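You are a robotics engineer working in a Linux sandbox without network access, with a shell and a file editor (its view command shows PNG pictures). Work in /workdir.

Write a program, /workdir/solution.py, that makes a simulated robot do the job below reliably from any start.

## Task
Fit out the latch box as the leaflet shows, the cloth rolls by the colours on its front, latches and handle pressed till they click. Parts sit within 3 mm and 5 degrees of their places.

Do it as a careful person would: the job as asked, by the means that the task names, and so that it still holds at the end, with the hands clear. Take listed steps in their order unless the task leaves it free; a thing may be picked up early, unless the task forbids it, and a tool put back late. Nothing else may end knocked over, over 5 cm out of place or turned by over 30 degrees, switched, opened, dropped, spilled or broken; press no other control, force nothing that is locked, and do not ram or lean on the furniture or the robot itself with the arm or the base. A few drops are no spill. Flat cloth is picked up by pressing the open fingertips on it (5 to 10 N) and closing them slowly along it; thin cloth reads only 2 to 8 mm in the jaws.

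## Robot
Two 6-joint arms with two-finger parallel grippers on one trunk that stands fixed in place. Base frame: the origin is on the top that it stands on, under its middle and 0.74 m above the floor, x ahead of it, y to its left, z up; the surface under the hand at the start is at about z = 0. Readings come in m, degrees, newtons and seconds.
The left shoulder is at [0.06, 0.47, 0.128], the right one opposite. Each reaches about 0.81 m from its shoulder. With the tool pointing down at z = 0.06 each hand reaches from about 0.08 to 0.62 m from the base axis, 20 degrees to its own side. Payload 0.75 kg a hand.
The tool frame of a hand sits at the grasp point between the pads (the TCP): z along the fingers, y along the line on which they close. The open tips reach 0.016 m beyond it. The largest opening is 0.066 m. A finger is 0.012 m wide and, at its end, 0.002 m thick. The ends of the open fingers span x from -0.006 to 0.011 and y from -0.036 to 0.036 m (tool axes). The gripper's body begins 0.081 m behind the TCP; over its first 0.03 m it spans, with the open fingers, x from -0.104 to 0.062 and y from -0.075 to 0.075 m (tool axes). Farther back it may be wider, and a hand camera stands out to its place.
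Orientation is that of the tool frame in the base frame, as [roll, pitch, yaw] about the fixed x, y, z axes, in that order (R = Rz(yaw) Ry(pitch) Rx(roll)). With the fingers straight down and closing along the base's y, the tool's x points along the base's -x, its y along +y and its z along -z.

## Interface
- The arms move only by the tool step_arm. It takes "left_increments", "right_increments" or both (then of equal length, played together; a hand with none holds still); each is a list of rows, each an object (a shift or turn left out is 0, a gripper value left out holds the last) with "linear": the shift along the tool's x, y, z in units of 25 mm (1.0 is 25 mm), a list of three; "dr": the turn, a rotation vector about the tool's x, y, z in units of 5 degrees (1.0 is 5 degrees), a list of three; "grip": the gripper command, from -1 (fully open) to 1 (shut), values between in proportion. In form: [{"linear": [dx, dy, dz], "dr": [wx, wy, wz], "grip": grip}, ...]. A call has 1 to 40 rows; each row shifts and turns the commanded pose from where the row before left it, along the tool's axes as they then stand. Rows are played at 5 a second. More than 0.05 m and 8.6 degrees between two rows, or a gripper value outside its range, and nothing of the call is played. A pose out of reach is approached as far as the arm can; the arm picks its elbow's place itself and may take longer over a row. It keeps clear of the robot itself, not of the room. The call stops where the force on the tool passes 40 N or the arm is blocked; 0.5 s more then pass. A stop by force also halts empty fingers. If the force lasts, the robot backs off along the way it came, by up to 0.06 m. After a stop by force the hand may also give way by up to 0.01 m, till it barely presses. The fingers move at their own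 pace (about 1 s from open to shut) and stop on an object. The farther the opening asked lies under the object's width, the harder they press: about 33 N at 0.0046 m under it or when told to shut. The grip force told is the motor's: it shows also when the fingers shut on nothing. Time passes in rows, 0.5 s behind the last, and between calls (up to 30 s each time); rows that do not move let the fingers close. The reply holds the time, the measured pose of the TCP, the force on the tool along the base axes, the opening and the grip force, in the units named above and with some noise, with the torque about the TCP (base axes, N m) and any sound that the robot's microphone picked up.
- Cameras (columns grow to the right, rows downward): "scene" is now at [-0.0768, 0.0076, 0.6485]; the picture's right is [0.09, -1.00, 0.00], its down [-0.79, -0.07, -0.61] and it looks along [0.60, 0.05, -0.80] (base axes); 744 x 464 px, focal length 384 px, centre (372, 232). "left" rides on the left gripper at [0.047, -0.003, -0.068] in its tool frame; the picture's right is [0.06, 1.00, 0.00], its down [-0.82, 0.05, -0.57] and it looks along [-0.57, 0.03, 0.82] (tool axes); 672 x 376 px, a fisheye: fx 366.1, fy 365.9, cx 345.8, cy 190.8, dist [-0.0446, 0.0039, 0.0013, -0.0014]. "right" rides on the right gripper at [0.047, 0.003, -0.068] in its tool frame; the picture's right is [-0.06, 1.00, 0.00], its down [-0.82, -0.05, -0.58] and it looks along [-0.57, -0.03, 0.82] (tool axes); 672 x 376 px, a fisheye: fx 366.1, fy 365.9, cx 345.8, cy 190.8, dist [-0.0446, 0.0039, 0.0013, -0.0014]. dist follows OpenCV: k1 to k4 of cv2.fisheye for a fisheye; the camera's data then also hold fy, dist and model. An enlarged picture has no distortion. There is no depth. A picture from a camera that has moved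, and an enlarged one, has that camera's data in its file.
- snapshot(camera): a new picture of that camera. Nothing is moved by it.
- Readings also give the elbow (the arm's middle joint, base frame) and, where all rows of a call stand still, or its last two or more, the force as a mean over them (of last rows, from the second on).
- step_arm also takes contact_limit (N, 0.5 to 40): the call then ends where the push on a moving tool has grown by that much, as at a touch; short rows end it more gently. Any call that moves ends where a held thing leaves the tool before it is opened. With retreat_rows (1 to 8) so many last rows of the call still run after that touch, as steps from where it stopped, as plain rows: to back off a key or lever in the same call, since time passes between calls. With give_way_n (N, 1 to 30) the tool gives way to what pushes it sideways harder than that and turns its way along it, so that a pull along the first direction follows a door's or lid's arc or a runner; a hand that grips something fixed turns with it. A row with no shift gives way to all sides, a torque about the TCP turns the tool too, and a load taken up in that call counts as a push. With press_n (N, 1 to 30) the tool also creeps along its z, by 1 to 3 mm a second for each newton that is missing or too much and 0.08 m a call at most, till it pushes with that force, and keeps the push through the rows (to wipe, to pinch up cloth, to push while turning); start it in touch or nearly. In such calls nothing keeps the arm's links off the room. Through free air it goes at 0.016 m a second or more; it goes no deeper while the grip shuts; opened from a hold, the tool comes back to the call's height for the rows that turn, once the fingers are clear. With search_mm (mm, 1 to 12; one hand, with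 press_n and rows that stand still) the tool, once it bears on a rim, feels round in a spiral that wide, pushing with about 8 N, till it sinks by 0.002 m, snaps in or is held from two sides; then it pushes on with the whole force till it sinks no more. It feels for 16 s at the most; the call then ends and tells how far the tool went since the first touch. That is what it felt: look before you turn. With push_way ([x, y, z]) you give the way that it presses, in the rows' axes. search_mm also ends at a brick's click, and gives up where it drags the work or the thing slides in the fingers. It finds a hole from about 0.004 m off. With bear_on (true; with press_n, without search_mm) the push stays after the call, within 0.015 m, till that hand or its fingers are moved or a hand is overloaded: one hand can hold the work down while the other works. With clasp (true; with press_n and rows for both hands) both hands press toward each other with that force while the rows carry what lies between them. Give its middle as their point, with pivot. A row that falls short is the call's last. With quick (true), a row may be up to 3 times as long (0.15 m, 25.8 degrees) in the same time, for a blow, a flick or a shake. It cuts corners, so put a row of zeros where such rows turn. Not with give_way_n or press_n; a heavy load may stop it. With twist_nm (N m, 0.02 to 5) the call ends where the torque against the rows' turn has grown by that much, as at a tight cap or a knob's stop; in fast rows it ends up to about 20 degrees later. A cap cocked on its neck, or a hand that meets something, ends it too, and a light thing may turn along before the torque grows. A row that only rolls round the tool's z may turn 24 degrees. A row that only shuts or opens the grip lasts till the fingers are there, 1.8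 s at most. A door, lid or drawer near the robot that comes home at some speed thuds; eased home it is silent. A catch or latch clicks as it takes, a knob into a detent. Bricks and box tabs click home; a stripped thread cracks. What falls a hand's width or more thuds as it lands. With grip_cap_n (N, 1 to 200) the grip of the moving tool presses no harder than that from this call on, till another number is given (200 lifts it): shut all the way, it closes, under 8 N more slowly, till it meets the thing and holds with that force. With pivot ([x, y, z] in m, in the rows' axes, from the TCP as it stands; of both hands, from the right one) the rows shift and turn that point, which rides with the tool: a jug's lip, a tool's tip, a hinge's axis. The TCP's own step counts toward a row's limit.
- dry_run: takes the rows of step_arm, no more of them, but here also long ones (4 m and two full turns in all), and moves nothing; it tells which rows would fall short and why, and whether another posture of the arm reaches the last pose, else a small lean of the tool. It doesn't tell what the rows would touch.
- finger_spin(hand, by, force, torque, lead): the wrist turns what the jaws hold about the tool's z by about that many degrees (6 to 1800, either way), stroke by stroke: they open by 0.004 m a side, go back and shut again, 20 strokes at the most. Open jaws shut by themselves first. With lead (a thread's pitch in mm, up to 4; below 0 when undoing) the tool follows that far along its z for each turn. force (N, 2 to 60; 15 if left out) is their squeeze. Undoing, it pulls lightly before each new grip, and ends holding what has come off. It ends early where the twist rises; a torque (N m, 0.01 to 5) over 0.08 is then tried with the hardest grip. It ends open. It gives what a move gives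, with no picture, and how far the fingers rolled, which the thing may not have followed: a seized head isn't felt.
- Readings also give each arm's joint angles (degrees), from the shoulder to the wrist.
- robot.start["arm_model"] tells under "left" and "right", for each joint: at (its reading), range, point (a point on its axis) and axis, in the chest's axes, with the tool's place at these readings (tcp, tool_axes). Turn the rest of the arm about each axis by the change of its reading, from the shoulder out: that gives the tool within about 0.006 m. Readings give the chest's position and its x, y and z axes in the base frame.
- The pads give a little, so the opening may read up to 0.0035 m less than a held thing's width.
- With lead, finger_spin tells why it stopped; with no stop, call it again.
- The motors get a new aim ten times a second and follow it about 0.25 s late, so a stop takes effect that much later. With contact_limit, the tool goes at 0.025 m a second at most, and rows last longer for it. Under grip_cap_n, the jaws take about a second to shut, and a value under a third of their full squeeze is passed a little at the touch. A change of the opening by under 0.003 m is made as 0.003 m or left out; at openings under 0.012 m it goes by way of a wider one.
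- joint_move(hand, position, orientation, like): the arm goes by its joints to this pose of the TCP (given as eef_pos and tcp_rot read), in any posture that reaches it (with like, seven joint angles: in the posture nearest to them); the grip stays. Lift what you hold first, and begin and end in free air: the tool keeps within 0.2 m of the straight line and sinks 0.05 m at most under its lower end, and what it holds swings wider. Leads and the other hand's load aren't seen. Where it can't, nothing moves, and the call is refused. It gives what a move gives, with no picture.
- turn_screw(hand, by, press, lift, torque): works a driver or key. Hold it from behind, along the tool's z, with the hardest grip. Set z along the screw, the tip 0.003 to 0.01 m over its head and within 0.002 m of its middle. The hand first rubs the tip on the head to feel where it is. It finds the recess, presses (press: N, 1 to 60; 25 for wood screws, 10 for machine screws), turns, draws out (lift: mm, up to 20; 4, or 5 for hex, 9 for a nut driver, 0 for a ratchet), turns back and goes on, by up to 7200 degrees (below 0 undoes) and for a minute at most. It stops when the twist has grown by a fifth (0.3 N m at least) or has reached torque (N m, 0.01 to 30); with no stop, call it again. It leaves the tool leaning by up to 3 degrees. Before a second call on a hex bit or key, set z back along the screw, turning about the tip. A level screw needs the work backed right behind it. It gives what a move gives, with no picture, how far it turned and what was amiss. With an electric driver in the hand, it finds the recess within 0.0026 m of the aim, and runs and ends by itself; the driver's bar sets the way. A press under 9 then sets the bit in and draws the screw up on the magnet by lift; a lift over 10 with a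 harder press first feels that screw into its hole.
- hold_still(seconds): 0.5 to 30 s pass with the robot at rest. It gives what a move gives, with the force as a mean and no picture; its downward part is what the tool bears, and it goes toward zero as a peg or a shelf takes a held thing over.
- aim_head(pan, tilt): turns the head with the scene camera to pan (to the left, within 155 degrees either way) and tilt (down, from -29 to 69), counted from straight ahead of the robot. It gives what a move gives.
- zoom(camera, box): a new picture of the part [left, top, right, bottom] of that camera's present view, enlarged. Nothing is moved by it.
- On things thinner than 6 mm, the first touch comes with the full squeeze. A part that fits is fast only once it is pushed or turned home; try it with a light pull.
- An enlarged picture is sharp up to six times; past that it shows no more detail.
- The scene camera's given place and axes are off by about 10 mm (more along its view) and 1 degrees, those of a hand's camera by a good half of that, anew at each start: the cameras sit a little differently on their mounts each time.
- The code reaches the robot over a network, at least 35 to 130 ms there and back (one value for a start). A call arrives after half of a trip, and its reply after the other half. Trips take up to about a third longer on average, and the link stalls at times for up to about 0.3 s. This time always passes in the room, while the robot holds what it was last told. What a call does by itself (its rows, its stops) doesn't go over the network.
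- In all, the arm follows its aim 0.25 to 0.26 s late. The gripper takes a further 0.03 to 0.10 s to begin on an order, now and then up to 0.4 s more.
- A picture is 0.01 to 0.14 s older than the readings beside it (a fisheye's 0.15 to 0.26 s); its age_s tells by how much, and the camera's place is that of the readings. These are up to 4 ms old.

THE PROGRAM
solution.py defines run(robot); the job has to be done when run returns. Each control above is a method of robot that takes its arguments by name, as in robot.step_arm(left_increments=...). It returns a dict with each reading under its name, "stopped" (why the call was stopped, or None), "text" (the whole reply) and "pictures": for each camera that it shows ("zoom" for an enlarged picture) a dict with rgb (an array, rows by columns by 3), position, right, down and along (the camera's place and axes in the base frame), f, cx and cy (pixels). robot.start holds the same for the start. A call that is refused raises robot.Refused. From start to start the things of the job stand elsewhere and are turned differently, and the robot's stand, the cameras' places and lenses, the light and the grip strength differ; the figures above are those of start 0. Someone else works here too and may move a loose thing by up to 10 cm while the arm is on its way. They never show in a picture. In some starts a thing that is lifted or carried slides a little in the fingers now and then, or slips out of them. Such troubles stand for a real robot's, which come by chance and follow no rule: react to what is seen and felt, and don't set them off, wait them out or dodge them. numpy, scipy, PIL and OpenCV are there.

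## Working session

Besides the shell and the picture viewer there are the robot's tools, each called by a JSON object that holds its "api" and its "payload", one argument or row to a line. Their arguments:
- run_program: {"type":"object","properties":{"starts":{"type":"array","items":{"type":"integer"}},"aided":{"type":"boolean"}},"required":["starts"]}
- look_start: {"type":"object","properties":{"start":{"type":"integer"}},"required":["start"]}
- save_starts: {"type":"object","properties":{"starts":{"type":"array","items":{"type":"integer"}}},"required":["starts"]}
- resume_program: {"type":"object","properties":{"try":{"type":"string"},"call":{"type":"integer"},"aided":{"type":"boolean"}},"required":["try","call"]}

Start 0 reads:
clock: 0.0
left_eef_pos: [0.3394, 0.1027, 0.2431]
left_tcp_rot: [179.5, -0.3, 179.9]
left_force: [-0.5, 1.4, 0.5]
left_moment: [0.03, 0.05, 0.02]
left_opening: 0.066
left_grip_force: 0.0
left_joint angles: [52.7, 22.5, 0.0, 55.9, 0.0, 102.2, 52.6]
left_elbow: [0.163, 0.335, 0.3821]
right_eef_pos: [0.3481, -0.2323, 0.2437]
right_tcp_rot: [-179.6, -0.5, -180.0]
right_force: [0.7, 0.2, 0.7]
right_moment: [-0.01, 0.03, -0.05]
right_opening: 0.066
right_grip_force: 0.0
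right_joint angles: [39.5, 3.2, 0.0, 83.1, 0.0, 94.3, 39.4]
right_elbow: [0.1191, -0.4209, 0.424]
chest position: [0.0002, -0.0, 0.1281]
chest axes: [[1.0, 0.0, 0.0], [0.0, 1.0, 0.0], [0.0, 0.0, 1.0]]
head pan, tilt: [5.2, 52.7]
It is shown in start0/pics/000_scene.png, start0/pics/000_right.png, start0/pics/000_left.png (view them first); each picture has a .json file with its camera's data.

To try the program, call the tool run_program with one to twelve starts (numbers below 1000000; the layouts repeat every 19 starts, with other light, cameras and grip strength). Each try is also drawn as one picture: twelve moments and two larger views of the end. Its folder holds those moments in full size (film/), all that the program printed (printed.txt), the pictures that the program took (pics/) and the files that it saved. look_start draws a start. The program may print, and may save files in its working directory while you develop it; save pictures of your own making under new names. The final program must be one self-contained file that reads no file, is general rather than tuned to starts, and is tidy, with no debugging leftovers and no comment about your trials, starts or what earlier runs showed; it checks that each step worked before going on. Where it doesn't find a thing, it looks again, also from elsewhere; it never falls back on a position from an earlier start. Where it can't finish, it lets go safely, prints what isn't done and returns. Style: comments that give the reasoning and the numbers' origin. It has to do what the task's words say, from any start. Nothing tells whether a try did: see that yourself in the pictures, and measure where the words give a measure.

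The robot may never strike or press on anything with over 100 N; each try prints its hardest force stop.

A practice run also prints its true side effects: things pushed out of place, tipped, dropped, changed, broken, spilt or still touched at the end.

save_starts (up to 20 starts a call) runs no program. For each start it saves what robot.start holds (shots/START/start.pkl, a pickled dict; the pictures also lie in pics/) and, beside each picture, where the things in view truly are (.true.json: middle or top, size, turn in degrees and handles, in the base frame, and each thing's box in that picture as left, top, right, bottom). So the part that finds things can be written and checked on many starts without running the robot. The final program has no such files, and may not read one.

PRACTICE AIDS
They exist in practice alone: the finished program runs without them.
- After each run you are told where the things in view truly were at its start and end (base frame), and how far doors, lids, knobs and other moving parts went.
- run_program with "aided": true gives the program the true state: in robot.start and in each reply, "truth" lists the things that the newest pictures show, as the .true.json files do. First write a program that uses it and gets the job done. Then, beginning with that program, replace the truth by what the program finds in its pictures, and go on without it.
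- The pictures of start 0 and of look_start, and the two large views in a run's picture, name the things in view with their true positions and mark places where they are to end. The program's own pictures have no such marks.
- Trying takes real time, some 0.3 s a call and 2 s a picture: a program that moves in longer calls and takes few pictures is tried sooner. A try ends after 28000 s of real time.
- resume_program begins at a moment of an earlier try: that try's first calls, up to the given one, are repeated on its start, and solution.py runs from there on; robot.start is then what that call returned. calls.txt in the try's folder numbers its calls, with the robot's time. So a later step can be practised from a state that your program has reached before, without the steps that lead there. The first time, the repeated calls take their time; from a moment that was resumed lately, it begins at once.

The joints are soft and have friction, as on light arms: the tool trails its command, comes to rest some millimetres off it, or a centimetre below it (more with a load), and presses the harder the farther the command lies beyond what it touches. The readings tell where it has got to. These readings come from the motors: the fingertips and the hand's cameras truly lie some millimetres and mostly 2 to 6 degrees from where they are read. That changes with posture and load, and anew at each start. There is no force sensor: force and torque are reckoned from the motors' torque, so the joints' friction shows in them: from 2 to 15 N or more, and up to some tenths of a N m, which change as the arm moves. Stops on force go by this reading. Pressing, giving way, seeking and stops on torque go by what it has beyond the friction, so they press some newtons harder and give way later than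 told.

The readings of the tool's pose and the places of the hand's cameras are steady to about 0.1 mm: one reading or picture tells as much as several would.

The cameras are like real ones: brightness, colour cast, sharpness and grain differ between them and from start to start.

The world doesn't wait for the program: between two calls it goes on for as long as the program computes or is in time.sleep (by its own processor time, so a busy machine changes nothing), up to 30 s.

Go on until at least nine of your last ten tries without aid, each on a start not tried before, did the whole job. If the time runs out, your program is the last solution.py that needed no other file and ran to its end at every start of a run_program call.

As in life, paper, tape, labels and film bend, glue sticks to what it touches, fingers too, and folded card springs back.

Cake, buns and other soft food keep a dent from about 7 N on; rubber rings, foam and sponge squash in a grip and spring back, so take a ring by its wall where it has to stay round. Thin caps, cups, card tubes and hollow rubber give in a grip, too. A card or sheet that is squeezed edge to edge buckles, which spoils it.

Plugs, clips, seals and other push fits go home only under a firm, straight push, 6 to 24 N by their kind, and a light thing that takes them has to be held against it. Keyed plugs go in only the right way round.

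```bash
cd /workdir; ls -laR . | head -50; cat start0/pics/*.json; nproc; free -g; python3 -c "import cv2, numpy, scipy; print(cv2.__version__, numpy.__version__, scipy.__version__)"
```

```text
.:
total 16
drwxr-xr-x  4 agent agent 4096 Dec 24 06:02 .
drwxr-xr-x 22 root  root  4096 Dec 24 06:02 ..
drwxr-xr-x  2 agent agent 4096 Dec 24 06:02 pics
drwxr-xr-x  3 agent agent 4096 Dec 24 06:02 start0

./pics:
total 8
drwxr-xr-x 2 agent agent 4096 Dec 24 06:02 .
drwxr-xr-x 4 agent agent 4096 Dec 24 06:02 ..

./start0:
total 12
drwxr-xr-x 3 agent agent 4096 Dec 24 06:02 .
drwxr-xr-x 4 agent agent 4096 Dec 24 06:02 ..
drwxr-xr-x 2 agent agent 4096 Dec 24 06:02 pics

./start0/pics:
total 1164
drwxr-xr-x 2 agent agent   4096 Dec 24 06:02 .
drwxr-xr-x 3 agent agent   4096 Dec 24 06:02 ..
-rw-r--r-- 1 agent agent    271 Jan  1  1970 000_left.json
-rw-r--r-- 1 agent agent 331073 Jan  1  1970 000_left.png
-rw-r--r-- 1 agent agent    278 Jan  1  1970 000_right.json
-rw-r--r-- 1 agent agent 297300 Jan  1  1970 000_right.png
-rw-r--r-- 1 agent agent    198 Jan  1  1970 000_scene.json
-rw-r--r-- 1 agent agent 537444 Jan  1  1970 000_scene.png
{"position": [0.2931, 0.0995, 0.3116], "right": [-0.0589, 0.9983, 0.0095], "down": [0.8205, 0.043, 0.57], "along": [0.5686, 0.0414, -0.8216], "f": 366.1, "cx": 345.8, "cy": 190.8, "fy": 365.9, "dist": [-0.0446, 0.0039, 0.0013, -0.0014], "model": "fisheye", "age_s": 0.22}{"position": [0.3016, -0.2295, 0.3121], "right": [0.0576, 0.9983, -0.0079], "down": [0.8221, -0.0429, 0.5677], "along": [0.5663, -0.0392, -0.8232], "f": 366.1, "cx": 345.8, "cy": 190.8, "fy": 365.9, "dist": [-0.0446, 0.0039, 0.0013, -0.0014], "model": "fisheye", "age_s": 0.248}{"position": [-0.0768, 0.0076, 0.6485], "right": [0.0906, -0.9959, 0.0], "down": [-0.7926, -0.0721, -0.6055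], "along": [0.603, 0.0549, -0.7959], "f": 384.2, "cx": 372.0, "cy": 232.0, "age_s": 0.115}2
               total        used        free      shared  buff/cache   available
Mem:               3           0           3           0           0           3
Swap:              0           0           0
4.12.0 2.3.5 1.16.1
```

View /workdir/start0/pics/000_scene.png

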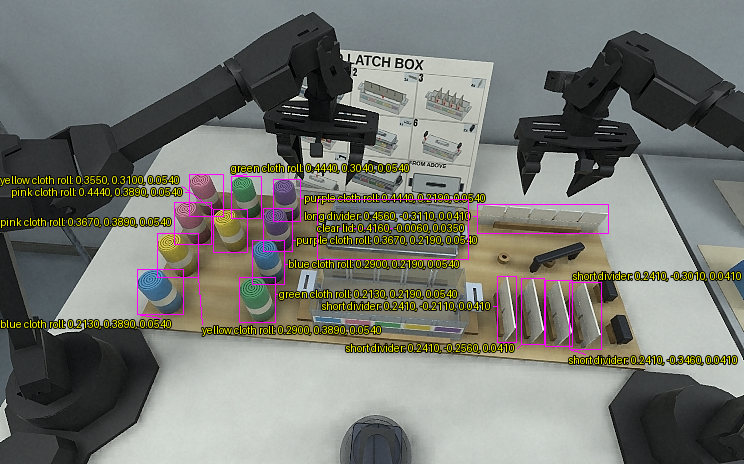

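View /workdir/start0/pics/000_right.png

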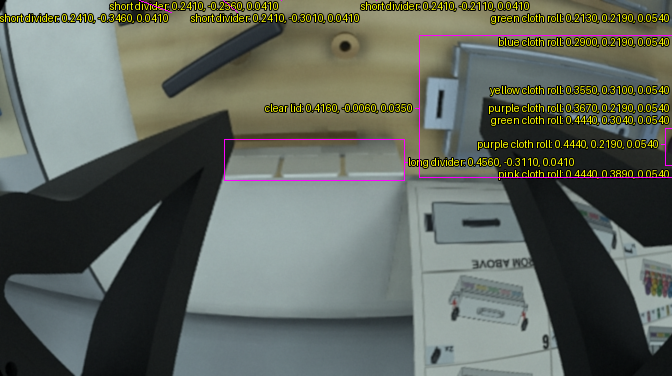

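View /workdir/start0/pics/000_left.png

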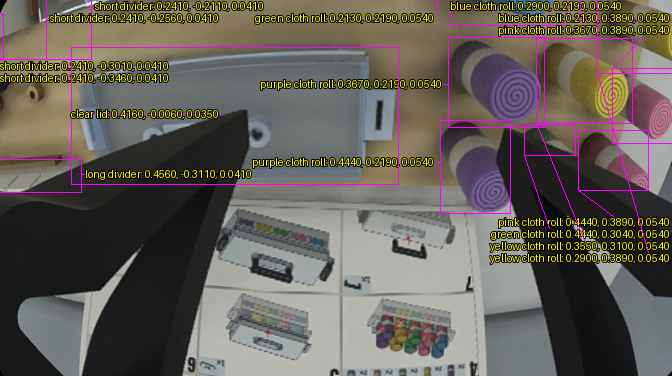

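{"api": "save_starts", "payload": {
  "starts": [0,1,2,3,4,5,6,7,8,9,10,11,12,13,14,15,16,17,18]
}}

```text
shots/0: start.pkl, pics/000_scene.true.json, pics/000_right.true.json, pics/000_left.true.json
shots/1: start.pkl, pics/000_scene.true.json, pics/000_right.true.json, pics/000_left.true.json
shots/2: start.pkl, pics/000_scene.true.json, pics/000_right.true.json, pics/000_left.true.json
shots/3: start.pkl, pics/000_scene.true.json, pics/000_right.true.json, pics/000_left.true.json
shots/4: start.pkl, pics/000_scene.true.json, pics/000_right.true.json, pics/000_left.true.json
shots/5: start.pkl, pics/000_scene.true.json, pics/000_right.true.json, pics/000_left.true.json
shots/6: start.pkl, pics/000_scene.true.json, pics/000_right.true.json, pics/000_left.true.json
shots/7: start.pkl, pics/000_scene.true.json, pics/000_right.true.json, pics/000_left.true.json
shots/8: start.pkl, pics/000_scene.true.json, pics/000_right.true.json, pics/000_left.true.json
shots/9: start.pkl, pics/000_scene.true.json, pics/000_right.true.json, pics/000_left.true.json
shots/10: start.pkl, pics/000_scene.true.json, pics/000_right.true.json, pics/000_left.true.json
shots/11: start.pkl, pics/000_scene.true.json, pics/000_right.true.json, pics/000_left.true.json
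shots/12: start.pkl, pics/000_scene.true.json, pics/000_right.true.json, pics/000_left.true.json
shots/13: start.pkl, pics/000_scene.true.json, pics/000_right.true.json, pics/000_left.true.json
shots/14: start.pkl, pics/000_scene.true.json, pics/000_right.true.json, pics/000_left.true.json
shots/15: start.pkl, pics/000_scene.true.json, pics/000_right.true.json, pics/000_left.true.json
shots/16: start.pkl, pics/000_scene.true.json, pics/000_right.true.json, pics/000_left.true.json
shots/17: start.pkl, pics/000_scene.true.json, pics/000_right.true.json, pics/000_left.true.json
shots/18: start.pkl, pics/000_scene.true.json, pics/000_right.true.json, pics/000_left.true.json
```

{"api": "look_start", "payload": {
  "start": 1
}}

```text
clock: 0.0
left_eef_pos: [0.339, 0.1032, 0.2424]
left_tcp_rot: [179.3, -0.5, 179.9]
left_force: [-0.5, 0.1, 0.0]
left_moment: [0.03, -0.04, 0.03]
left_opening: 0.066
left_grip_force: 0.0
left_joint angles: [52.7, 22.5, 0.0, 56.1, 0.0, 102.3, 52.6]
left_elbow: [0.163, 0.3351, 0.3821]
right_eef_pos: [0.343, -0.2395, 0.2445]
right_tcp_rot: [-179.6, -0.4, 180.0]
right_force: [-0.4, -0.2, -0.7]
right_moment: [0.01, 0.02, 0.0]
right_opening: 0.066
right_grip_force: 0.1
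right_joint angles: [39.1, 1.6, 0.0, 85.0, 0.0, 94.0, 39.1]
right_elbow: [0.1118, -0.427, 0.4261]
chest position: [-0.0001, -0.0, 0.1282]
chest axes: [[1.0, 0.0, 0.0], [0.0, 1.0, 0.0], [0.0, 0.0, 1.0]]
head pan, tilt: [3.9, 52.8]
pictures: runs/002_start1/pics/000_scene.png, runs/002_start1/pics/000_right.png, runs/002_start1/pics/000_left.png
```

```bash
cd /workdir; ls -R shots/0 runs; python3 -c "
import json
d=json.load(open('shots/0/pics/000_scene.true.json'))
print(type(d))
for x in (d if isinstance(d,list) else d.items()): print(x)
"; python3 -c "
import pickle
d=pickle.load(open('shots/0/start.pkl','rb'))
for k,v in d.items():
    if k=='pictures':
        for c,p in v.items(): print(c,{a:(b if a!='rgb' else b.shape) for a,b in p.items()})
    else: print(k,':',v)
"
```

```text
runs:
002_start1

runs/002_start1:
pics

runs/002_start1/pics:
000_left.json
000_left.png
000_right.json
000_right.png
000_scene.json
000_scene.png

shots/0:
pics
start.pkl

shots/0/pics:
000_left.json
000_left.png
000_left.true.json
000_right.json
000_right.png
000_right.true.json
000_scene.json
000_scene.png
000_scene.true.json
<class 'dict'>
('time_s', 0.0)
('things', [{'name': 'long divider', 'centre': [0.456, -0.311, 0.041], 'size': [0.249, 0.003, 0.062], 'yaw': -90.0, 'tilt': 0, 'foot_top_z': [0.01, 0.072], 'box': [477, 204, 608, 233]}, {'name': 'short divider', 'centre': [0.241, -0.211, 0.041], 'size': [0.003, 0.098, 0.062], 'yaw': -90.0, 'tilt': 0, 'foot_top_z': [0.01, 0.072], 'box': [497, 276, 516, 342]}, {'name': 'short divider', 'centre': [0.241, -0.256, 0.041], 'size': [0.003, 0.098, 0.062], 'yaw': -90.0, 'tilt': 0, 'foot_top_z': [0.01, 0.072], 'box': [521, 278, 544, 344]}, {'name': 'short divider', 'centre': [0.241, -0.301, 0.041], 'size': [0.003, 0.098, 0.062], 'yaw': -90.0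, 'tilt': 0, 'foot_top_z': [0.01, 0.072], 'box': [545, 280, 572, 346]}, {'name': 'short divider', 'centre': [0.241, -0.346, 0.041], 'size': [0.003, 0.098, 0.062], 'yaw': -90.0, 'tilt': 0, 'foot_top_z': [0.01, 0.072], 'box': [569, 282, 601, 349]}, {'name': 'blue cloth roll', 'centre': [0.29, 0.219, 0.054], 'size': [0.043, 0.043, 0.088], 'yaw': -90.0, 'tilt': 0, 'foot_top_z': [0.01, 0.098], 'box': [252, 240, 284, 284]}, {'name': 'blue cloth roll', 'centre': [0.213, 0.389, 0.054], 'size': [0.043, 0.043, 0.088], 'yaw': -90.0, 'tilt': 0, 'foot_top_z': [0.01, 0.098], 'box': [137, 269, 183, 314]}, {'name': 'pink cloth roll', 'centre': [0.444, 0.389, 0.054], 'size': [0.043, 0.043, 0.088], 'yaw': -90.0, 'tilt': 0, 'foot_top_z': [0.01, 0.098], 'box': [189, 174, 223, 216]}, {'name': 'pink cloth roll', 'centre': [0.367, 0.389, 0.054], 'size': [0.043, 0.043, 0.088], 'yaw': -90.0, 'tilt': 0, 'foot_top_z': [0.01, 0.098], 'box': [174, 202, 211, 244]}, {'name': 'green cloth roll', 'centre': [0.213, 0.219, 0.054], 'size': [0.043, 0.043, 0.088], 'yaw': -90.0, 'tilt': 0, 'foot_top_z': [0.01, 0.098], 'box': [239, 277, 275, 322]}, {'name': 'green cloth roll', 'centre': [0.444, 0.304, 0.054], 'size': [0.043, 0.043, 0.088], 'yaw': -90.0, 'tilt': 0, 'foot_top_z': [0.01, 0.098], 'box': [231, 176, 261, 218]}, {'name': 'yellow cloth roll', 'centre': [0.355, 0.31, 0.054], 'size': [0.043, 0.043, 0.088], 'yaw': 11.0, 'tilt': 0, 'foot_top_z': [0.01, 0.098], 'box': [213, 209, 247, 252]}, {'name': 'yellow cloth roll', 'centre': [0.29, 0.389, 0.054], 'size': [0.043, 0.043, 0.088], 'yaw': -90.0, 'tilt': 0, 'foot_top_z': [0.01, 0.098], 'box': [157, 233, 198, 277]}, {'name': 'purple cloth roll', 'centre': [0.444, 0.219, 0.054], 'size': [0.043, 0.043, 0.088], 'yaw': -90.0, 'tilt': 0, 'foot_top_z': [0.01, 0.098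], 'box': [273, 179, 300, 221]}, {'name': 'purple cloth roll', 'centre': [0.367, 0.219, 0.054], 'size': [0.043, 0.043, 0.088], 'yaw': -90.0, 'tilt': 0, 'foot_top_z': [0.01, 0.098], 'box': [263, 208, 292, 251]}, {'name': 'clear lid', 'centre': [0.416, -0.006, 0.035], 'size': [0.311, 0.112, 0.049], 'yaw': -90.0, 'tilt': 0, 'foot_top_z': [0.01, 0.059], 'box': [317, 199, 468, 259]}])
stopped : None
text : clock: 0.0
left_eef_pos: [0.3394, 0.1027, 0.2431]
left_tcp_rot: [179.5, -0.3, 179.9]
left_force: [-0.5, 1.4, 0.5]
left_moment: [0.03, 0.05, 0.02]
left_opening: 0.066
left_grip_force: 0.0
left_joint angles: [52.7, 22.5, 0.0, 55.9, 0.0, 102.2, 52.6]
left_elbow: [0.163, 0.335, 0.3821]
right_eef_pos: [0.3481, -0.2323, 0.2437]
right_tcp_rot: [-179.6, -0.5, -180.0]
right_force: [0.7, 0.2, 0.7]
right_moment: [-0.01, 0.03, -0.05]
right_opening: 0.066
right_grip_force: 0.0
right_joint angles: [39.5, 3.2, 0.0, 83.1, 0.0, 94.3, 39.4]
right_elbow: [0.1191, -0.4209, 0.424]
chest position: [0.0002, -0.0, 0.1281]
chest axes: [[1.0, 0.0, 0.0], [0.0, 1.0, 0.0], [0.0, 0.0, 1.0]]
head pan, tilt: [5.2, 52.7]
clock : 0.0
left_eef_pos : [0.3394, 0.1027, 0.2431]
left_tcp_rot : [179.5, -0.3, 179.9]
left_force : [-0.5, 1.4, 0.5]
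left_moment : [0.03, 0.05, 0.02]
left_opening : 0.066
left_grip_force : 0.0
left_joint angles : [52.7, 22.5, 0.0, 55.9, 0.0, 102.2, 52.6]
left_elbow : [0.163, 0.335, 0.3821]
right_eef_pos : [0.3481, -0.2323, 0.2437]
right_tcp_rot : [-179.6, -0.5, -180.0]
right_force : [0.7, 0.2, 0.7]
right_moment : [-0.01, 0.03, -0.05]
right_opening : 0.066
right_grip_force : 0.0
right_joint angles : [39.5, 3.2, 0.0, 83.1, 0.0, 94.3, 39.4]
right_elbow : [0.1191, -0.4209, 0.424]
chest position : [0.0002, -0.0, 0.1281]
chest axes : [[1.0, 0.0, 0.0], [0.0, 1.0, 0.0], [0.0, 0.0, 1.0]]
head pan, tilt : [5.2, 52.7]
scene {'position': array([-0.0768,  0.0076,  0.6485]), 'right': array([ 0.0906, -0.9959,  0.    ]), 'down': array([-0.7926, -0.0721, -0.6055]), 'along': array([ 0.603 ,  0.0549, -0.7959]), 'f': 384.2, 'cx': 372.0, 'cy': 232.0, 'age_s': 0.115, 'rgb': (464, 744, 3)}
right {'position': array([ 0.3016, -0.2295,  0.3121]), 'right': array([ 0.0576,  0.9983, -0.0079]), 'down': array([ 0.8221, -0.0429,  0.5677]), 'along': array([ 0.5663, -0.0392, -0.8232]), 'f': 366.1, 'cx': 345.8, 'cy': 190.8, 'fy': 365.9, 'dist': array([-0.0446,  0.0039,  0.0013, -0.0014]), 'model': 'fisheye', 'age_s': 0.248, 'rgb': (376, 672, 3)}
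left {'position': array([0.2931, 0.0995, 0.3116]), 'right': array([-0.0589,  0.9983,  0.0095]), 'down': array([0.8205, 0.043 , 0.57  ]), 'along': array([ 0.5686,  0.0414, -0.8216]), 'f': 366.1, 'cx': 345.8, 'cy': 190.8, 'fy': 365.9, 'dist': array([-0.0446,  0.0039,  0.0013, -0.0014]), 'model': 'fisheye', 'age_s': 0.22, 'rgb': (376, 672, 3)}
arm_model : {'left': {'at': [52.74, 22.48, 0.0, 55.92, -0.03, 102.24, 52.59], 'range': [[-175.0, 175.0], [-104.0, 70.0], [0.0, 0.0], [2.0, 178.0], [-175.0, 175.0], [-105.0, 126.0], [-175.0, 175.0]], 'point': [[0.06, 0.47, -0.048], [0.06, 0.47, 0.0], [0.06, 0.47, 0.0], [0.1628, 0.3349, 0.2545], [0.2814, 0.179, 0.2947], [0.3407, 0.101, 0.3148], [0.34, 0.102, 0.21]], 'axis': [[0.0, 0.0, -1.0], [0.7959, 0.6054, 0.0], [0.0, 0.0, 0.0], [0.7959, 0.6054, 0.0], [-0.5931, 0.7796, -0.2011], [0.7958, 0.6055, 0.0005], [0.0063, -0.0092, 0.9999]], 'slides': [False, False, False, False, False, False, False], 'tcp': [0.3395, 0.1028, 0.1151], 'tool_axes': [[-1.0, 0.0016, 0.0055], [0.0017, 1.0, 0.0092], [-0.0055, 0.0092, -0.9999]]}, 'right': {'at': [39.53, 3.23, 0.0, 83.1, 0.0, 94.35, 39.44], 'range': [[-175.0, 175.0], [-104.0, 70.0], [0.0, 0.0], [2.0, 178.0], [-175.0, 175.0], [-105.0, 126.0], [-175.0, 175.0]], 'point': [[0.06, -0.47, -0.048], [0.06, -0.47, 0.0], [0.06, -0.47, 0.0], [0.1189, -0.4214, 0.2962], [0.2728, -0.2944, 0.309], [0.3498, -0.2308, 0.3154], [0.3489, -0.2316, 0.2107]], 'axis': [[0.0, 0.0, 1.0], [-0.6365, 0.7713, 0.0], [0.0, 0.0, 0.0], [-0.6365, 0.7713, 0.0], [0.7697, 0.6352, 0.064], [-0.6365, 0.7713, 0.0], [-0.0092, -0.0076, -0.9999]], 'slides': [False, False, False, False, False, False, False], 'tcp': [0.3481, -0.2324, 0.1157], 'tool_axes': [[-1.0, -0.0008, 0.0084], [-0.0009, 1.0, -0.0076], [-0.0084, -0.0076, -0.9999]]}}
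```

View /workdir/runs/002_start1/pics/000_scene.png

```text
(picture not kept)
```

```bash
cd /workdir; cat > /tmp/a.py <<'E'
import json,pickle,cv2,numpy as np
names=set()
for s in range(19):
    th={}
    print('--',s)
    d=json.load(open(f'shots/{s}/pics/000_scene.true.json'))
    print('; '.join(f"{t['name'][:9]} {t['centre'][0]:.3f},{t['centre'][1]:.3f},{t['yaw']:.0f}" for t in d['things']))
    for c in ['left','right','scene']:
        for t in json.load(open(f'shots/{s}/pics/000_{c}.true.json'))['things']: names.add(t['name'])
print(names)
ims=[]
for s in range(19):
    d=pickle.load(open(f'shots/{s}/start.pkl','rb'))
    im=d['pictures']['scene']['rgb'][30:400,90:690,::-1].copy()
    cv2.putText(im,str(s),(5,25),0,0.8,(0,0,255),2)
    ims.append(im)
ims.append(ims[0]*0);ims.append(ims[0]*0)
cv2.imwrite('/tmp/m1.png',np.vstack([np.hstack(ims[i*3:i*3+3]) for i in range(3)]))
cv2.imwrite('/tmp/m2.png',np.vstack([np.hstack(ims[i*3:i*3+3]) for i in range(3,7)]))
E
python3 /tmp/a.py
```

```text
-- 0
long divi 0.456,-0.311,-90; short div 0.241,-0.211,-90; short div 0.241,-0.256,-90; short div 0.241,-0.301,-90; short div 0.241,-0.346,-90; blue clot 0.290,0.219,-90; blue clot 0.213,0.389,-90; pink clot 0.444,0.389,-90; pink clot 0.367,0.389,-90; green clo 0.213,0.219,-90; green clo 0.444,0.304,-90; yellow cl 0.355,0.310,11; yellow cl 0.290,0.389,-90; purple cl 0.444,0.219,-90; purple cl 0.367,0.219,-90; clear lid 0.416,-0.006,-90
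-- 1
long divi 0.456,-0.311,-90; short div 0.241,-0.211,-90; short div 0.241,-0.256,-90; short div 0.241,-0.301,-90; short div 0.241,-0.346,-90; blue clot 0.290,0.219,-90; blue clot 0.213,0.389,-90; pink clot 0.444,0.389,-90; pink clot 0.367,0.389,-90; green clo 0.213,0.219,-90; green clo 0.444,0.304,-90; yellow cl 0.367,0.304,-90; yellow cl 0.290,0.389,-90; purple cl 0.444,0.219,-90; purple cl 0.367,0.219,-90; clear lid 0.416,-0.006,-90
-- 2
long divi 0.456,-0.311,-90; short div 0.241,-0.211,-90; short div 0.241,-0.256,-90; short div 0.241,-0.301,-90; short div 0.241,-0.346,-90; blue clot 0.261,0.225,-96; blue clot 0.213,0.389,-90; pink clot 0.444,0.389,-90; pink clot 0.367,0.389,-90; green clo 0.213,0.219,-90; green clo 0.444,0.304,-90; yellow cl 0.367,0.304,-90; yellow cl 0.290,0.389,-90; purple cl 0.444,0.219,-90; purple cl 0.367,0.219,-90; clear lid 0.416,-0.006,-90
-- 3
long divi 0.456,-0.311,-90; short div 0.241,-0.211,-90; short div 0.241,-0.256,-90; short div 0.241,-0.301,-90; short div 0.241,-0.346,-90; blue clot 0.290,0.219,-90; blue clot 0.213,0.389,-90; pink clot 0.444,0.389,-90; pink clot 0.367,0.389,-90; green clo 0.180,0.215,-97; green clo 0.444,0.304,-90; yellow cl 0.367,0.304,-90; yellow cl 0.290,0.389,-90; purple cl 0.444,0.219,-90; purple cl 0.367,0.219,-90; clear lid 0.416,-0.006,-90
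-- 4
long divi 0.456,-0.211,-90; short div 0.241,-0.111,-90; short div 0.241,-0.156,-90; short div 0.241,-0.201,-90; short div 0.241,-0.246,-90; blue clot 0.290,0.319,-90; blue clot 0.213,0.489,-90; pink clot 0.444,0.489,-90; pink clot 0.367,0.489,-90; green clo 0.213,0.319,-90; green clo 0.419,0.434,-143; yellow cl 0.338,0.438,53; yellow cl 0.290,0.489,-90; purple cl 0.444,0.319,-90; purple cl 0.367,0.319,-90; clear lid 0.416,0.094,-90
-- 5
long divi 0.456,-0.261,-90; short div 0.241,-0.161,-90; short div 0.241,-0.206,-90; short div 0.241,-0.251,-90; short div 0.241,-0.296,-90; blue clot 0.290,0.269,-90; blue clot 0.213,0.439,-90; pink clot 0.444,0.439,-90; pink clot 0.367,0.439,-90; green clo 0.213,0.269,-90; green clo 0.444,0.354,-90; yellow cl 0.337,0.351,-135; yellow cl 0.290,0.439,-90; purple cl 0.444,0.269,-90; purple cl 0.367,0.269,-90; clear lid 0.416,0.044,-90
-- 6
long divi 0.456,-0.311,-90; short div 0.241,-0.211,-90; short div 0.241,-0.256,-90; short div 0.241,-0.301,-90; short div 0.241,-0.346,-90; blue clot 0.273,0.218,-15; blue clot 0.183,0.388,-78; pink clot 0.444,0.389,-90; pink clot 0.367,0.389,-90; green clo 0.213,0.219,-90; green clo 0.444,0.304,-90; yellow cl 0.367,0.304,-90; yellow cl 0.290,0.389,-90; purple cl 0.444,0.219,-90; purple cl 0.367,0.219,-90; clear lid 0.416,-0.006,-90
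-- 7
long divi 0.456,-0.311,-90; short div 0.241,-0.211,-90; short div 0.241,-0.256,-90; short div 0.241,-0.301,-90; short div 0.241,-0.346,-90; blue clot 0.275,0.221,79; blue clot 0.191,0.418,-82; pink clot 0.444,0.389,-90; pink clot 0.367,0.389,-90; green clo 0.213,0.219,-90; green clo 0.444,0.304,-90; yellow cl 0.367,0.304,-90; yellow cl 0.290,0.389,-90; purple cl 0.444,0.219,-90; purple cl 0.367,0.219,-90; clear lid 0.416,-0.006,-90
-- 8
long divi 0.456,-0.311,-90; short div 0.241,-0.211,-90; short div 0.241,-0.256,-90; short div 0.241,-0.301,-90; short div 0.241,-0.346,-90; blue clot 0.274,0.248,39; blue clot 0.213,0.389,-90; pink clot 0.444,0.389,-90; pink clot 0.367,0.389,-90; green clo 0.213,0.219,-90; green clo 0.444,0.304,-90; yellow cl 0.367,0.304,-90; yellow cl 0.277,0.414,-11; purple cl 0.444,0.219,-90; purple cl 0.367,0.219,-90; clear lid 0.416,-0.006,-90
-- 9
long divi 0.456,-0.311,-90; short div 0.241,-0.211,-90; short div 0.241,-0.256,-90; short div 0.241,-0.301,-90; short div 0.241,-0.346,-90; blue clot 0.290,0.219,-90; blue clot 0.213,0.389,-90; pink clot 0.444,0.389,-90; pink clot 0.367,0.389,-90; green clo 0.213,0.219,-90; green clo 0.435,0.333,-10; yellow cl 0.367,0.304,-90; yellow cl 0.290,0.389,-90; purple cl 0.444,0.219,-90; purple cl 0.367,0.219,-90; clear lid 0.416,-0.006,-90
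-- 10
long divi 0.456,-0.361,-90; short div 0.241,-0.261,-90; short div 0.241,-0.306,-90; short div 0.241,-0.351,-90; short div 0.241,-0.396,-90; blue clot 0.290,0.169,-90; blue clot 0.213,0.339,-90; pink clot 0.444,0.339,-90; pink clot 0.367,0.339,-90; green clo 0.213,0.169,-90; green clo 0.444,0.254,-90; yellow cl 0.338,0.288,-117; yellow cl 0.290,0.339,-90; purple cl 0.444,0.169,-90; purple cl 0.367,0.169,-90; clear lid 0.416,-0.056,-90
-- 11
long divi 0.456,-0.361,-90; short div 0.241,-0.261,-90; short div 0.241,-0.306,-90; short div 0.241,-0.351,-90; short div 0.241,-0.396,-90; blue clot 0.290,0.169,-90; blue clot 0.213,0.339,-90; pink clot 0.444,0.339,-90; pink clot 0.367,0.339,-90; green clo 0.213,0.169,-90; green clo 0.414,0.271,165; yellow cl 0.336,0.273,-99; yellow cl 0.279,0.374,22; purple cl 0.444,0.169,-90; purple cl 0.367,0.169,-90; clear lid 0.416,-0.056,-90
-- 12
long divi 0.456,-0.211,-90; short div 0.241,-0.111,-90; short div 0.241,-0.156,-90; short div 0.241,-0.201,-90; short div 0.241,-0.246,-90; blue clot 0.290,0.319,-90; blue clot 0.213,0.489,-90; pink clot 0.444,0.489,-90; pink clot 0.367,0.489,-90; green clo 0.213,0.319,-90; green clo 0.444,0.404,-90; yellow cl 0.367,0.404,-90; yellow cl 0.290,0.489,-90; purple cl 0.444,0.319,-90; purple cl 0.367,0.319,-90; clear lid 0.416,0.094,-90
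-- 13
long divi 0.456,-0.311,-90; short div 0.241,-0.211,-90; short div 0.241,-0.256,-90; short div 0.241,-0.301,-90; short div 0.241,-0.346,-90; blue clot 0.290,0.219,-90; blue clot 0.213,0.389,-90; pink clot 0.444,0.389,-90; pink clot 0.367,0.389,-90; green clo 0.213,0.219,-90; green clo 0.416,0.309,-164; yellow cl 0.367,0.304,-90; yellow cl 0.290,0.389,-90; purple cl 0.444,0.219,-90; purple cl 0.367,0.219,-90; clear lid 0.416,-0.006,-90
-- 14
long divi 0.456,-0.311,-90; short div 0.241,-0.211,-90; short div 0.241,-0.256,-90; short div 0.241,-0.301,-90; short div 0.241,-0.346,-90; blue clot 0.290,0.219,-90; blue clot 0.213,0.389,-90; pink clot 0.444,0.389,-90; pink clot 0.367,0.389,-90; green clo 0.213,0.219,-90; green clo 0.444,0.304,-90; yellow cl 0.367,0.304,-90; yellow cl 0.290,0.389,-90; purple cl 0.444,0.219,-90; purple cl 0.367,0.219,-90; clear lid 0.366,0.027,89
-- 15
long divi 0.456,-0.311,-90; short div 0.241,-0.211,-90; short div 0.241,-0.256,-90; short div 0.241,-0.301,-90; short div 0.241,-0.346,-90; blue clot 0.290,0.219,-90; blue clot 0.213,0.389,-90; pink clot 0.444,0.389,-90; pink clot 0.367,0.389,-90; green clo 0.211,0.215,-9; green clo 0.419,0.318,81; yellow cl 0.367,0.304,-90; yellow cl 0.290,0.389,-90; purple cl 0.444,0.219,-90; purple cl 0.367,0.219,-90; clear lid 0.416,-0.006,-90
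-- 16
long divi 0.456,-0.311,-90; short div 0.241,-0.211,-90; short div 0.241,-0.256,-90; short div 0.241,-0.301,-90; short div 0.241,-0.346,-90; blue clot 0.280,0.220,-135; blue clot 0.213,0.389,-90; pink clot 0.444,0.389,-90; pink clot 0.367,0.389,-90; green clo 0.213,0.219,-90; green clo 0.444,0.304,-90; yellow cl 0.367,0.304,-90; yellow cl 0.290,0.389,-90; purple cl 0.444,0.219,-90; purple cl 0.367,0.219,-90; clear lid 0.416,-0.006,-90
-- 17
long divi 0.456,-0.311,-90; short div 0.241,-0.211,-90; short div 0.241,-0.256,-90; short div 0.241,-0.301,-90; short div 0.241,-0.346,-90; blue clot 0.290,0.219,-90; blue clot 0.213,0.389,-90; pink clot 0.444,0.389,-90; pink clot 0.367,0.389,-90; green clo 0.213,0.219,-90; green clo 0.444,0.304,-90; yellow cl 0.358,0.310,46; yellow cl 0.290,0.389,-90; purple cl 0.444,0.219,-90; purple cl 0.367,0.219,-90; clear lid 0.416,-0.006,-90
-- 18
long divi 0.456,-0.361,-90; short div 0.241,-0.261,-90; short div 0.241,-0.306,-90; short div 0.241,-0.351,-90; short div 0.241,-0.396,-90; blue clot 0.290,0.169,-90; blue clot 0.213,0.339,-90; pink clot 0.444,0.339,-90; pink clot 0.367,0.339,-90; green clo 0.213,0.165,177; green clo 0.444,0.254,-90; yellow cl 0.367,0.254,-90; yellow cl 0.290,0.339,-90; purple cl 0.444,0.169,-90; purple cl 0.367,0.169,-90; clear lid 0.416,-0.056,-90
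{'pink cloth roll', 'short divider', 'yellow cloth roll', 'long divider', 'purple cloth roll', 'blue cloth roll', 'clear lid', 'green cloth roll'}
```

View /tmp/m1.png

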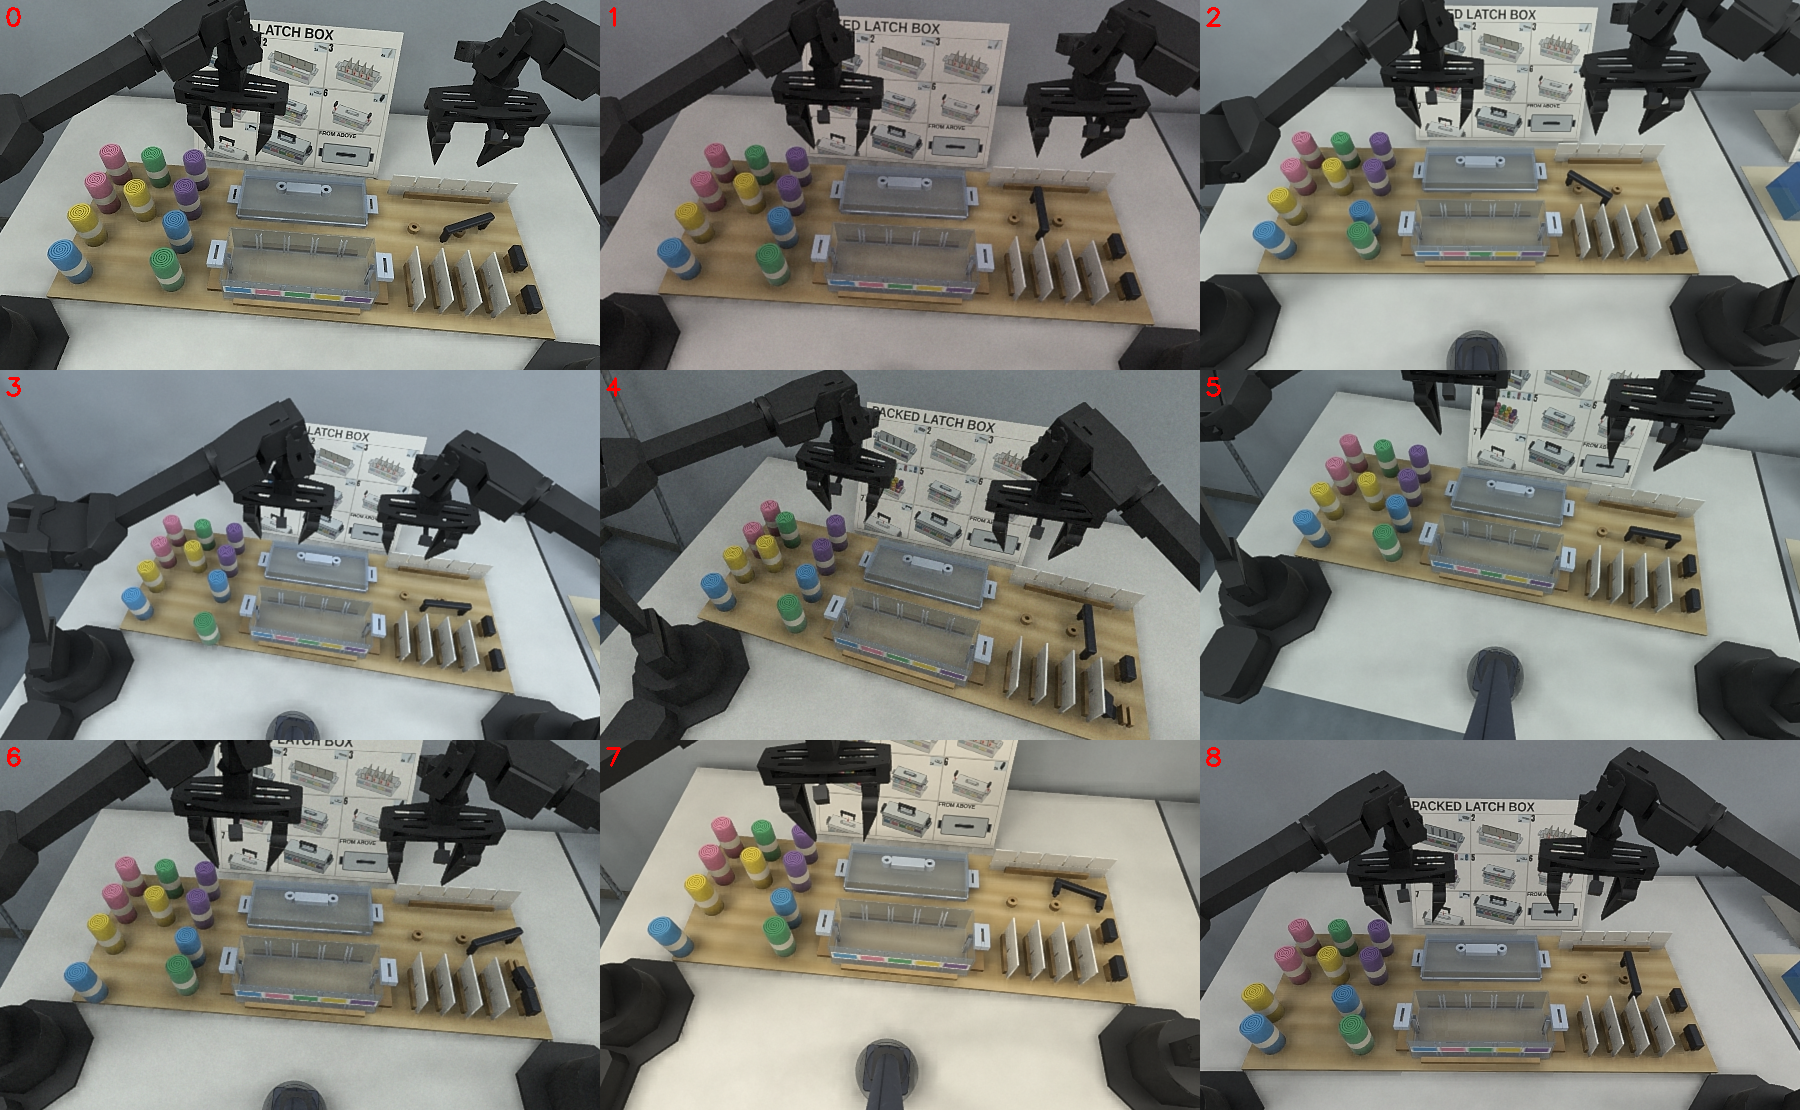

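View /tmp/m2.png

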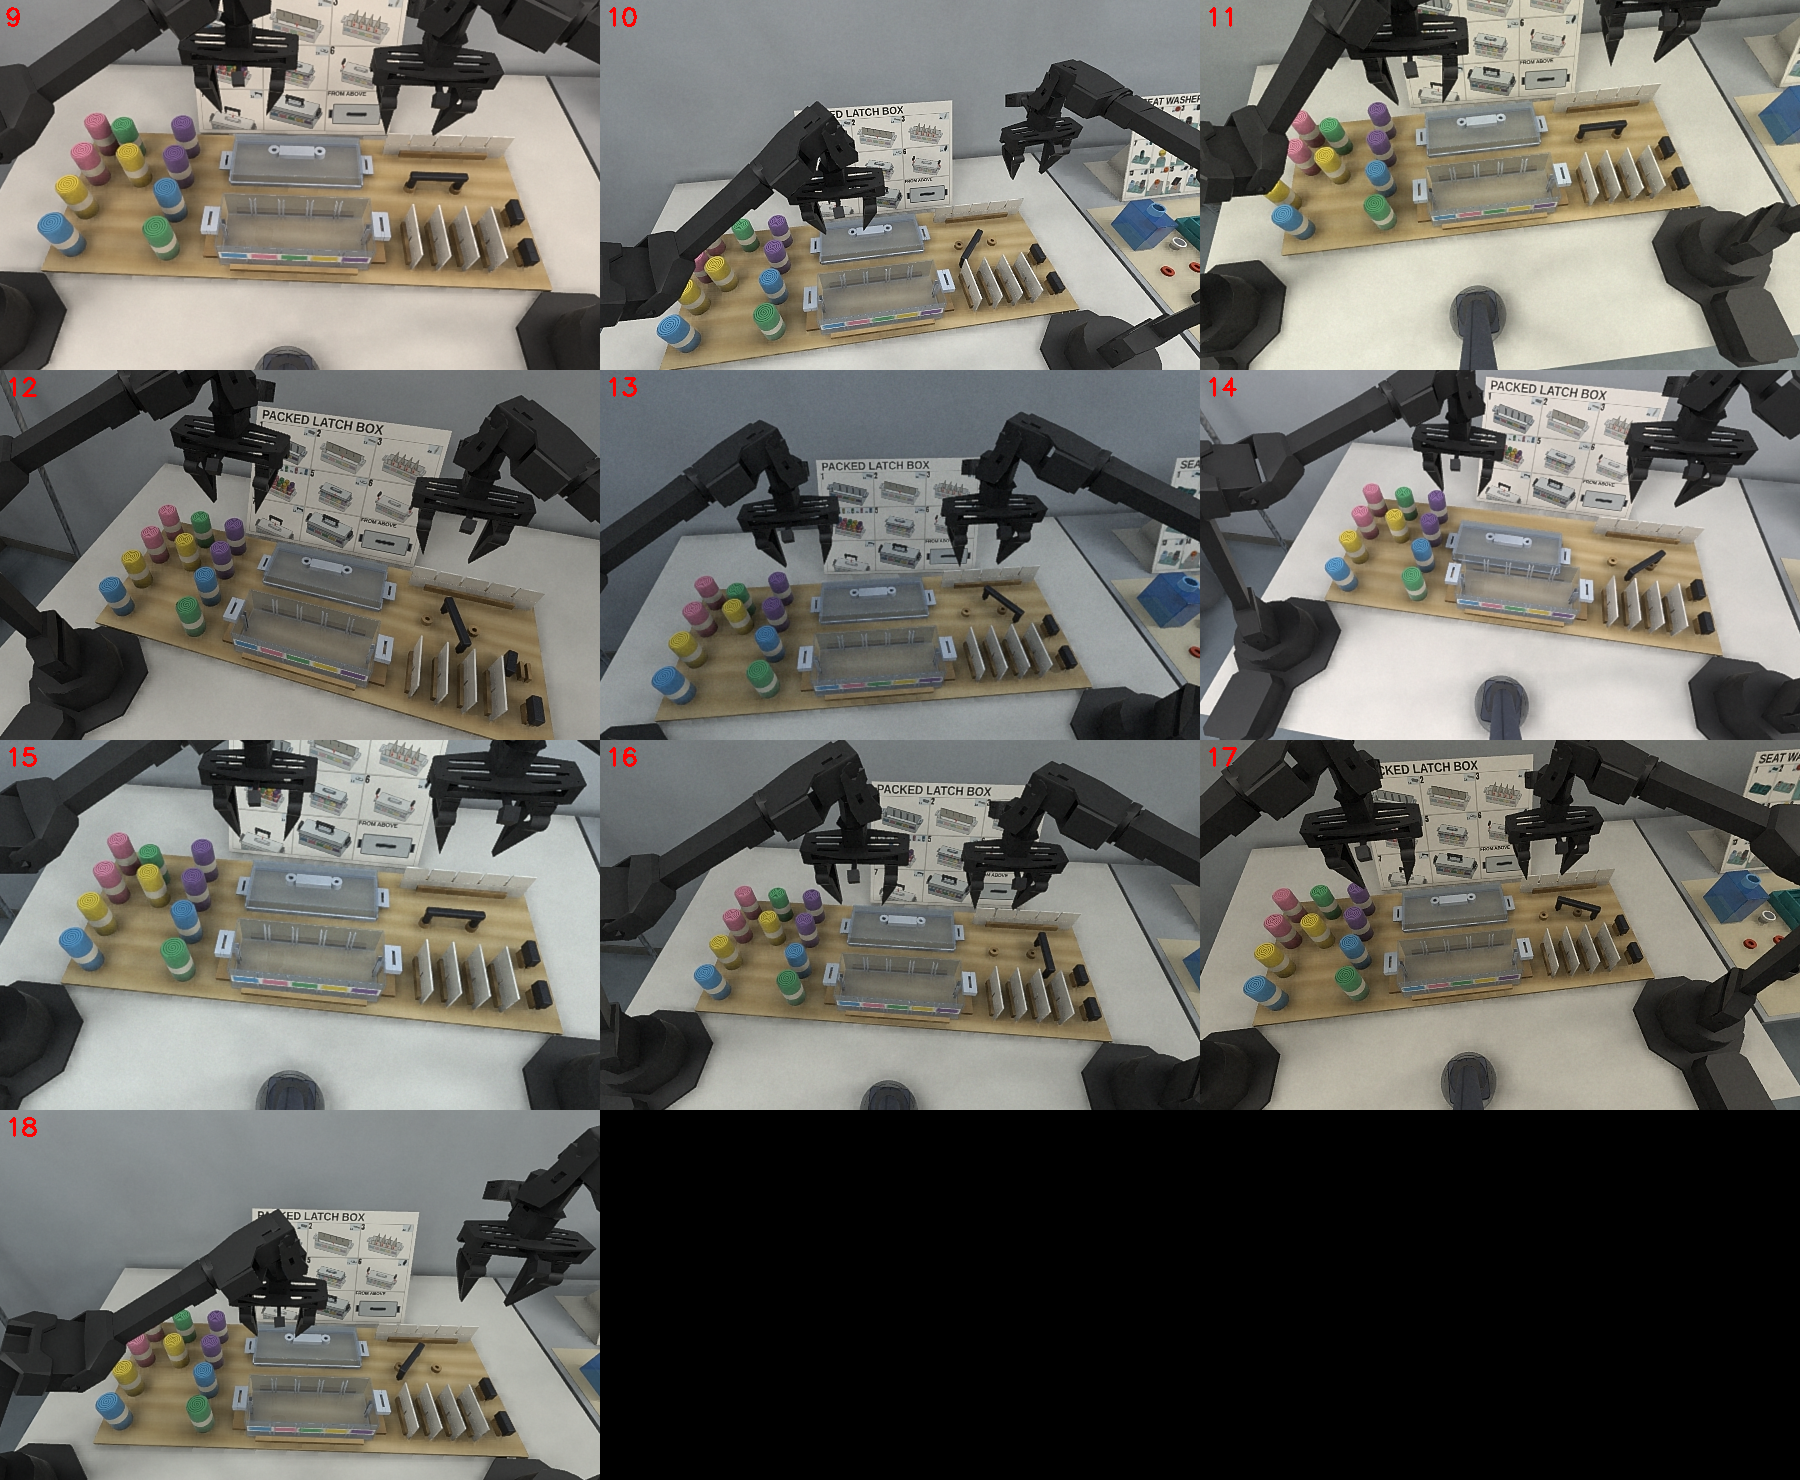

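```bash
cd /workdir; cat > solution.py <<'E'
import numpy as np, cv2, pickle
def save(r,name,cam='zoom'):
    p=r['pictures'][cam]
    cv2.imwrite(name+'.png',p['rgb'][...,::-1])
    pickle.dump(p,open(name+'.pkl','wb'))
def run(robot):
    print([m for m in dir(robot) if not m.startswith('_')])
    r=robot.step_arm(left_increments=[{'linear':[0.3,1,-0.2]}]*12,right_increments=[{'linear':[0.3,-0.8,-0.2]}]*12)
    print(r['text']); print(r.keys(), r['pictures'].keys())
    print(r.get('truth'))
    r=robot.snapshot(camera='scene'); save(r,'z_scene','scene'); print(r['text'])
    boxes={'leaf':[295,45,500,200],'leaf1':[300,60,400,140],'leaf2':[400,60,500,140],'leaf3':[300,110,400,190],'leaf4':[400,115,500,195],
     'box':[285,250,495,350],'boxL':[290,255,400,340],'boxR':[390,255,495,345],'lid':[310,190,475,265],'div':[485,265,645,360],'long':[470,195,615,280],'latch':[580,265,650,355],'roll':[130,165,310,325]}
    for k,b in boxes.items():
        r=robot.zoom(camera='scene',box=b); save(r,'z_'+k)
    print(r['text'], {k:(v if k!='rgb' else v.shape) for k,v in r['pictures']['zoom'].items()})
E
```

```text
(no output)
```

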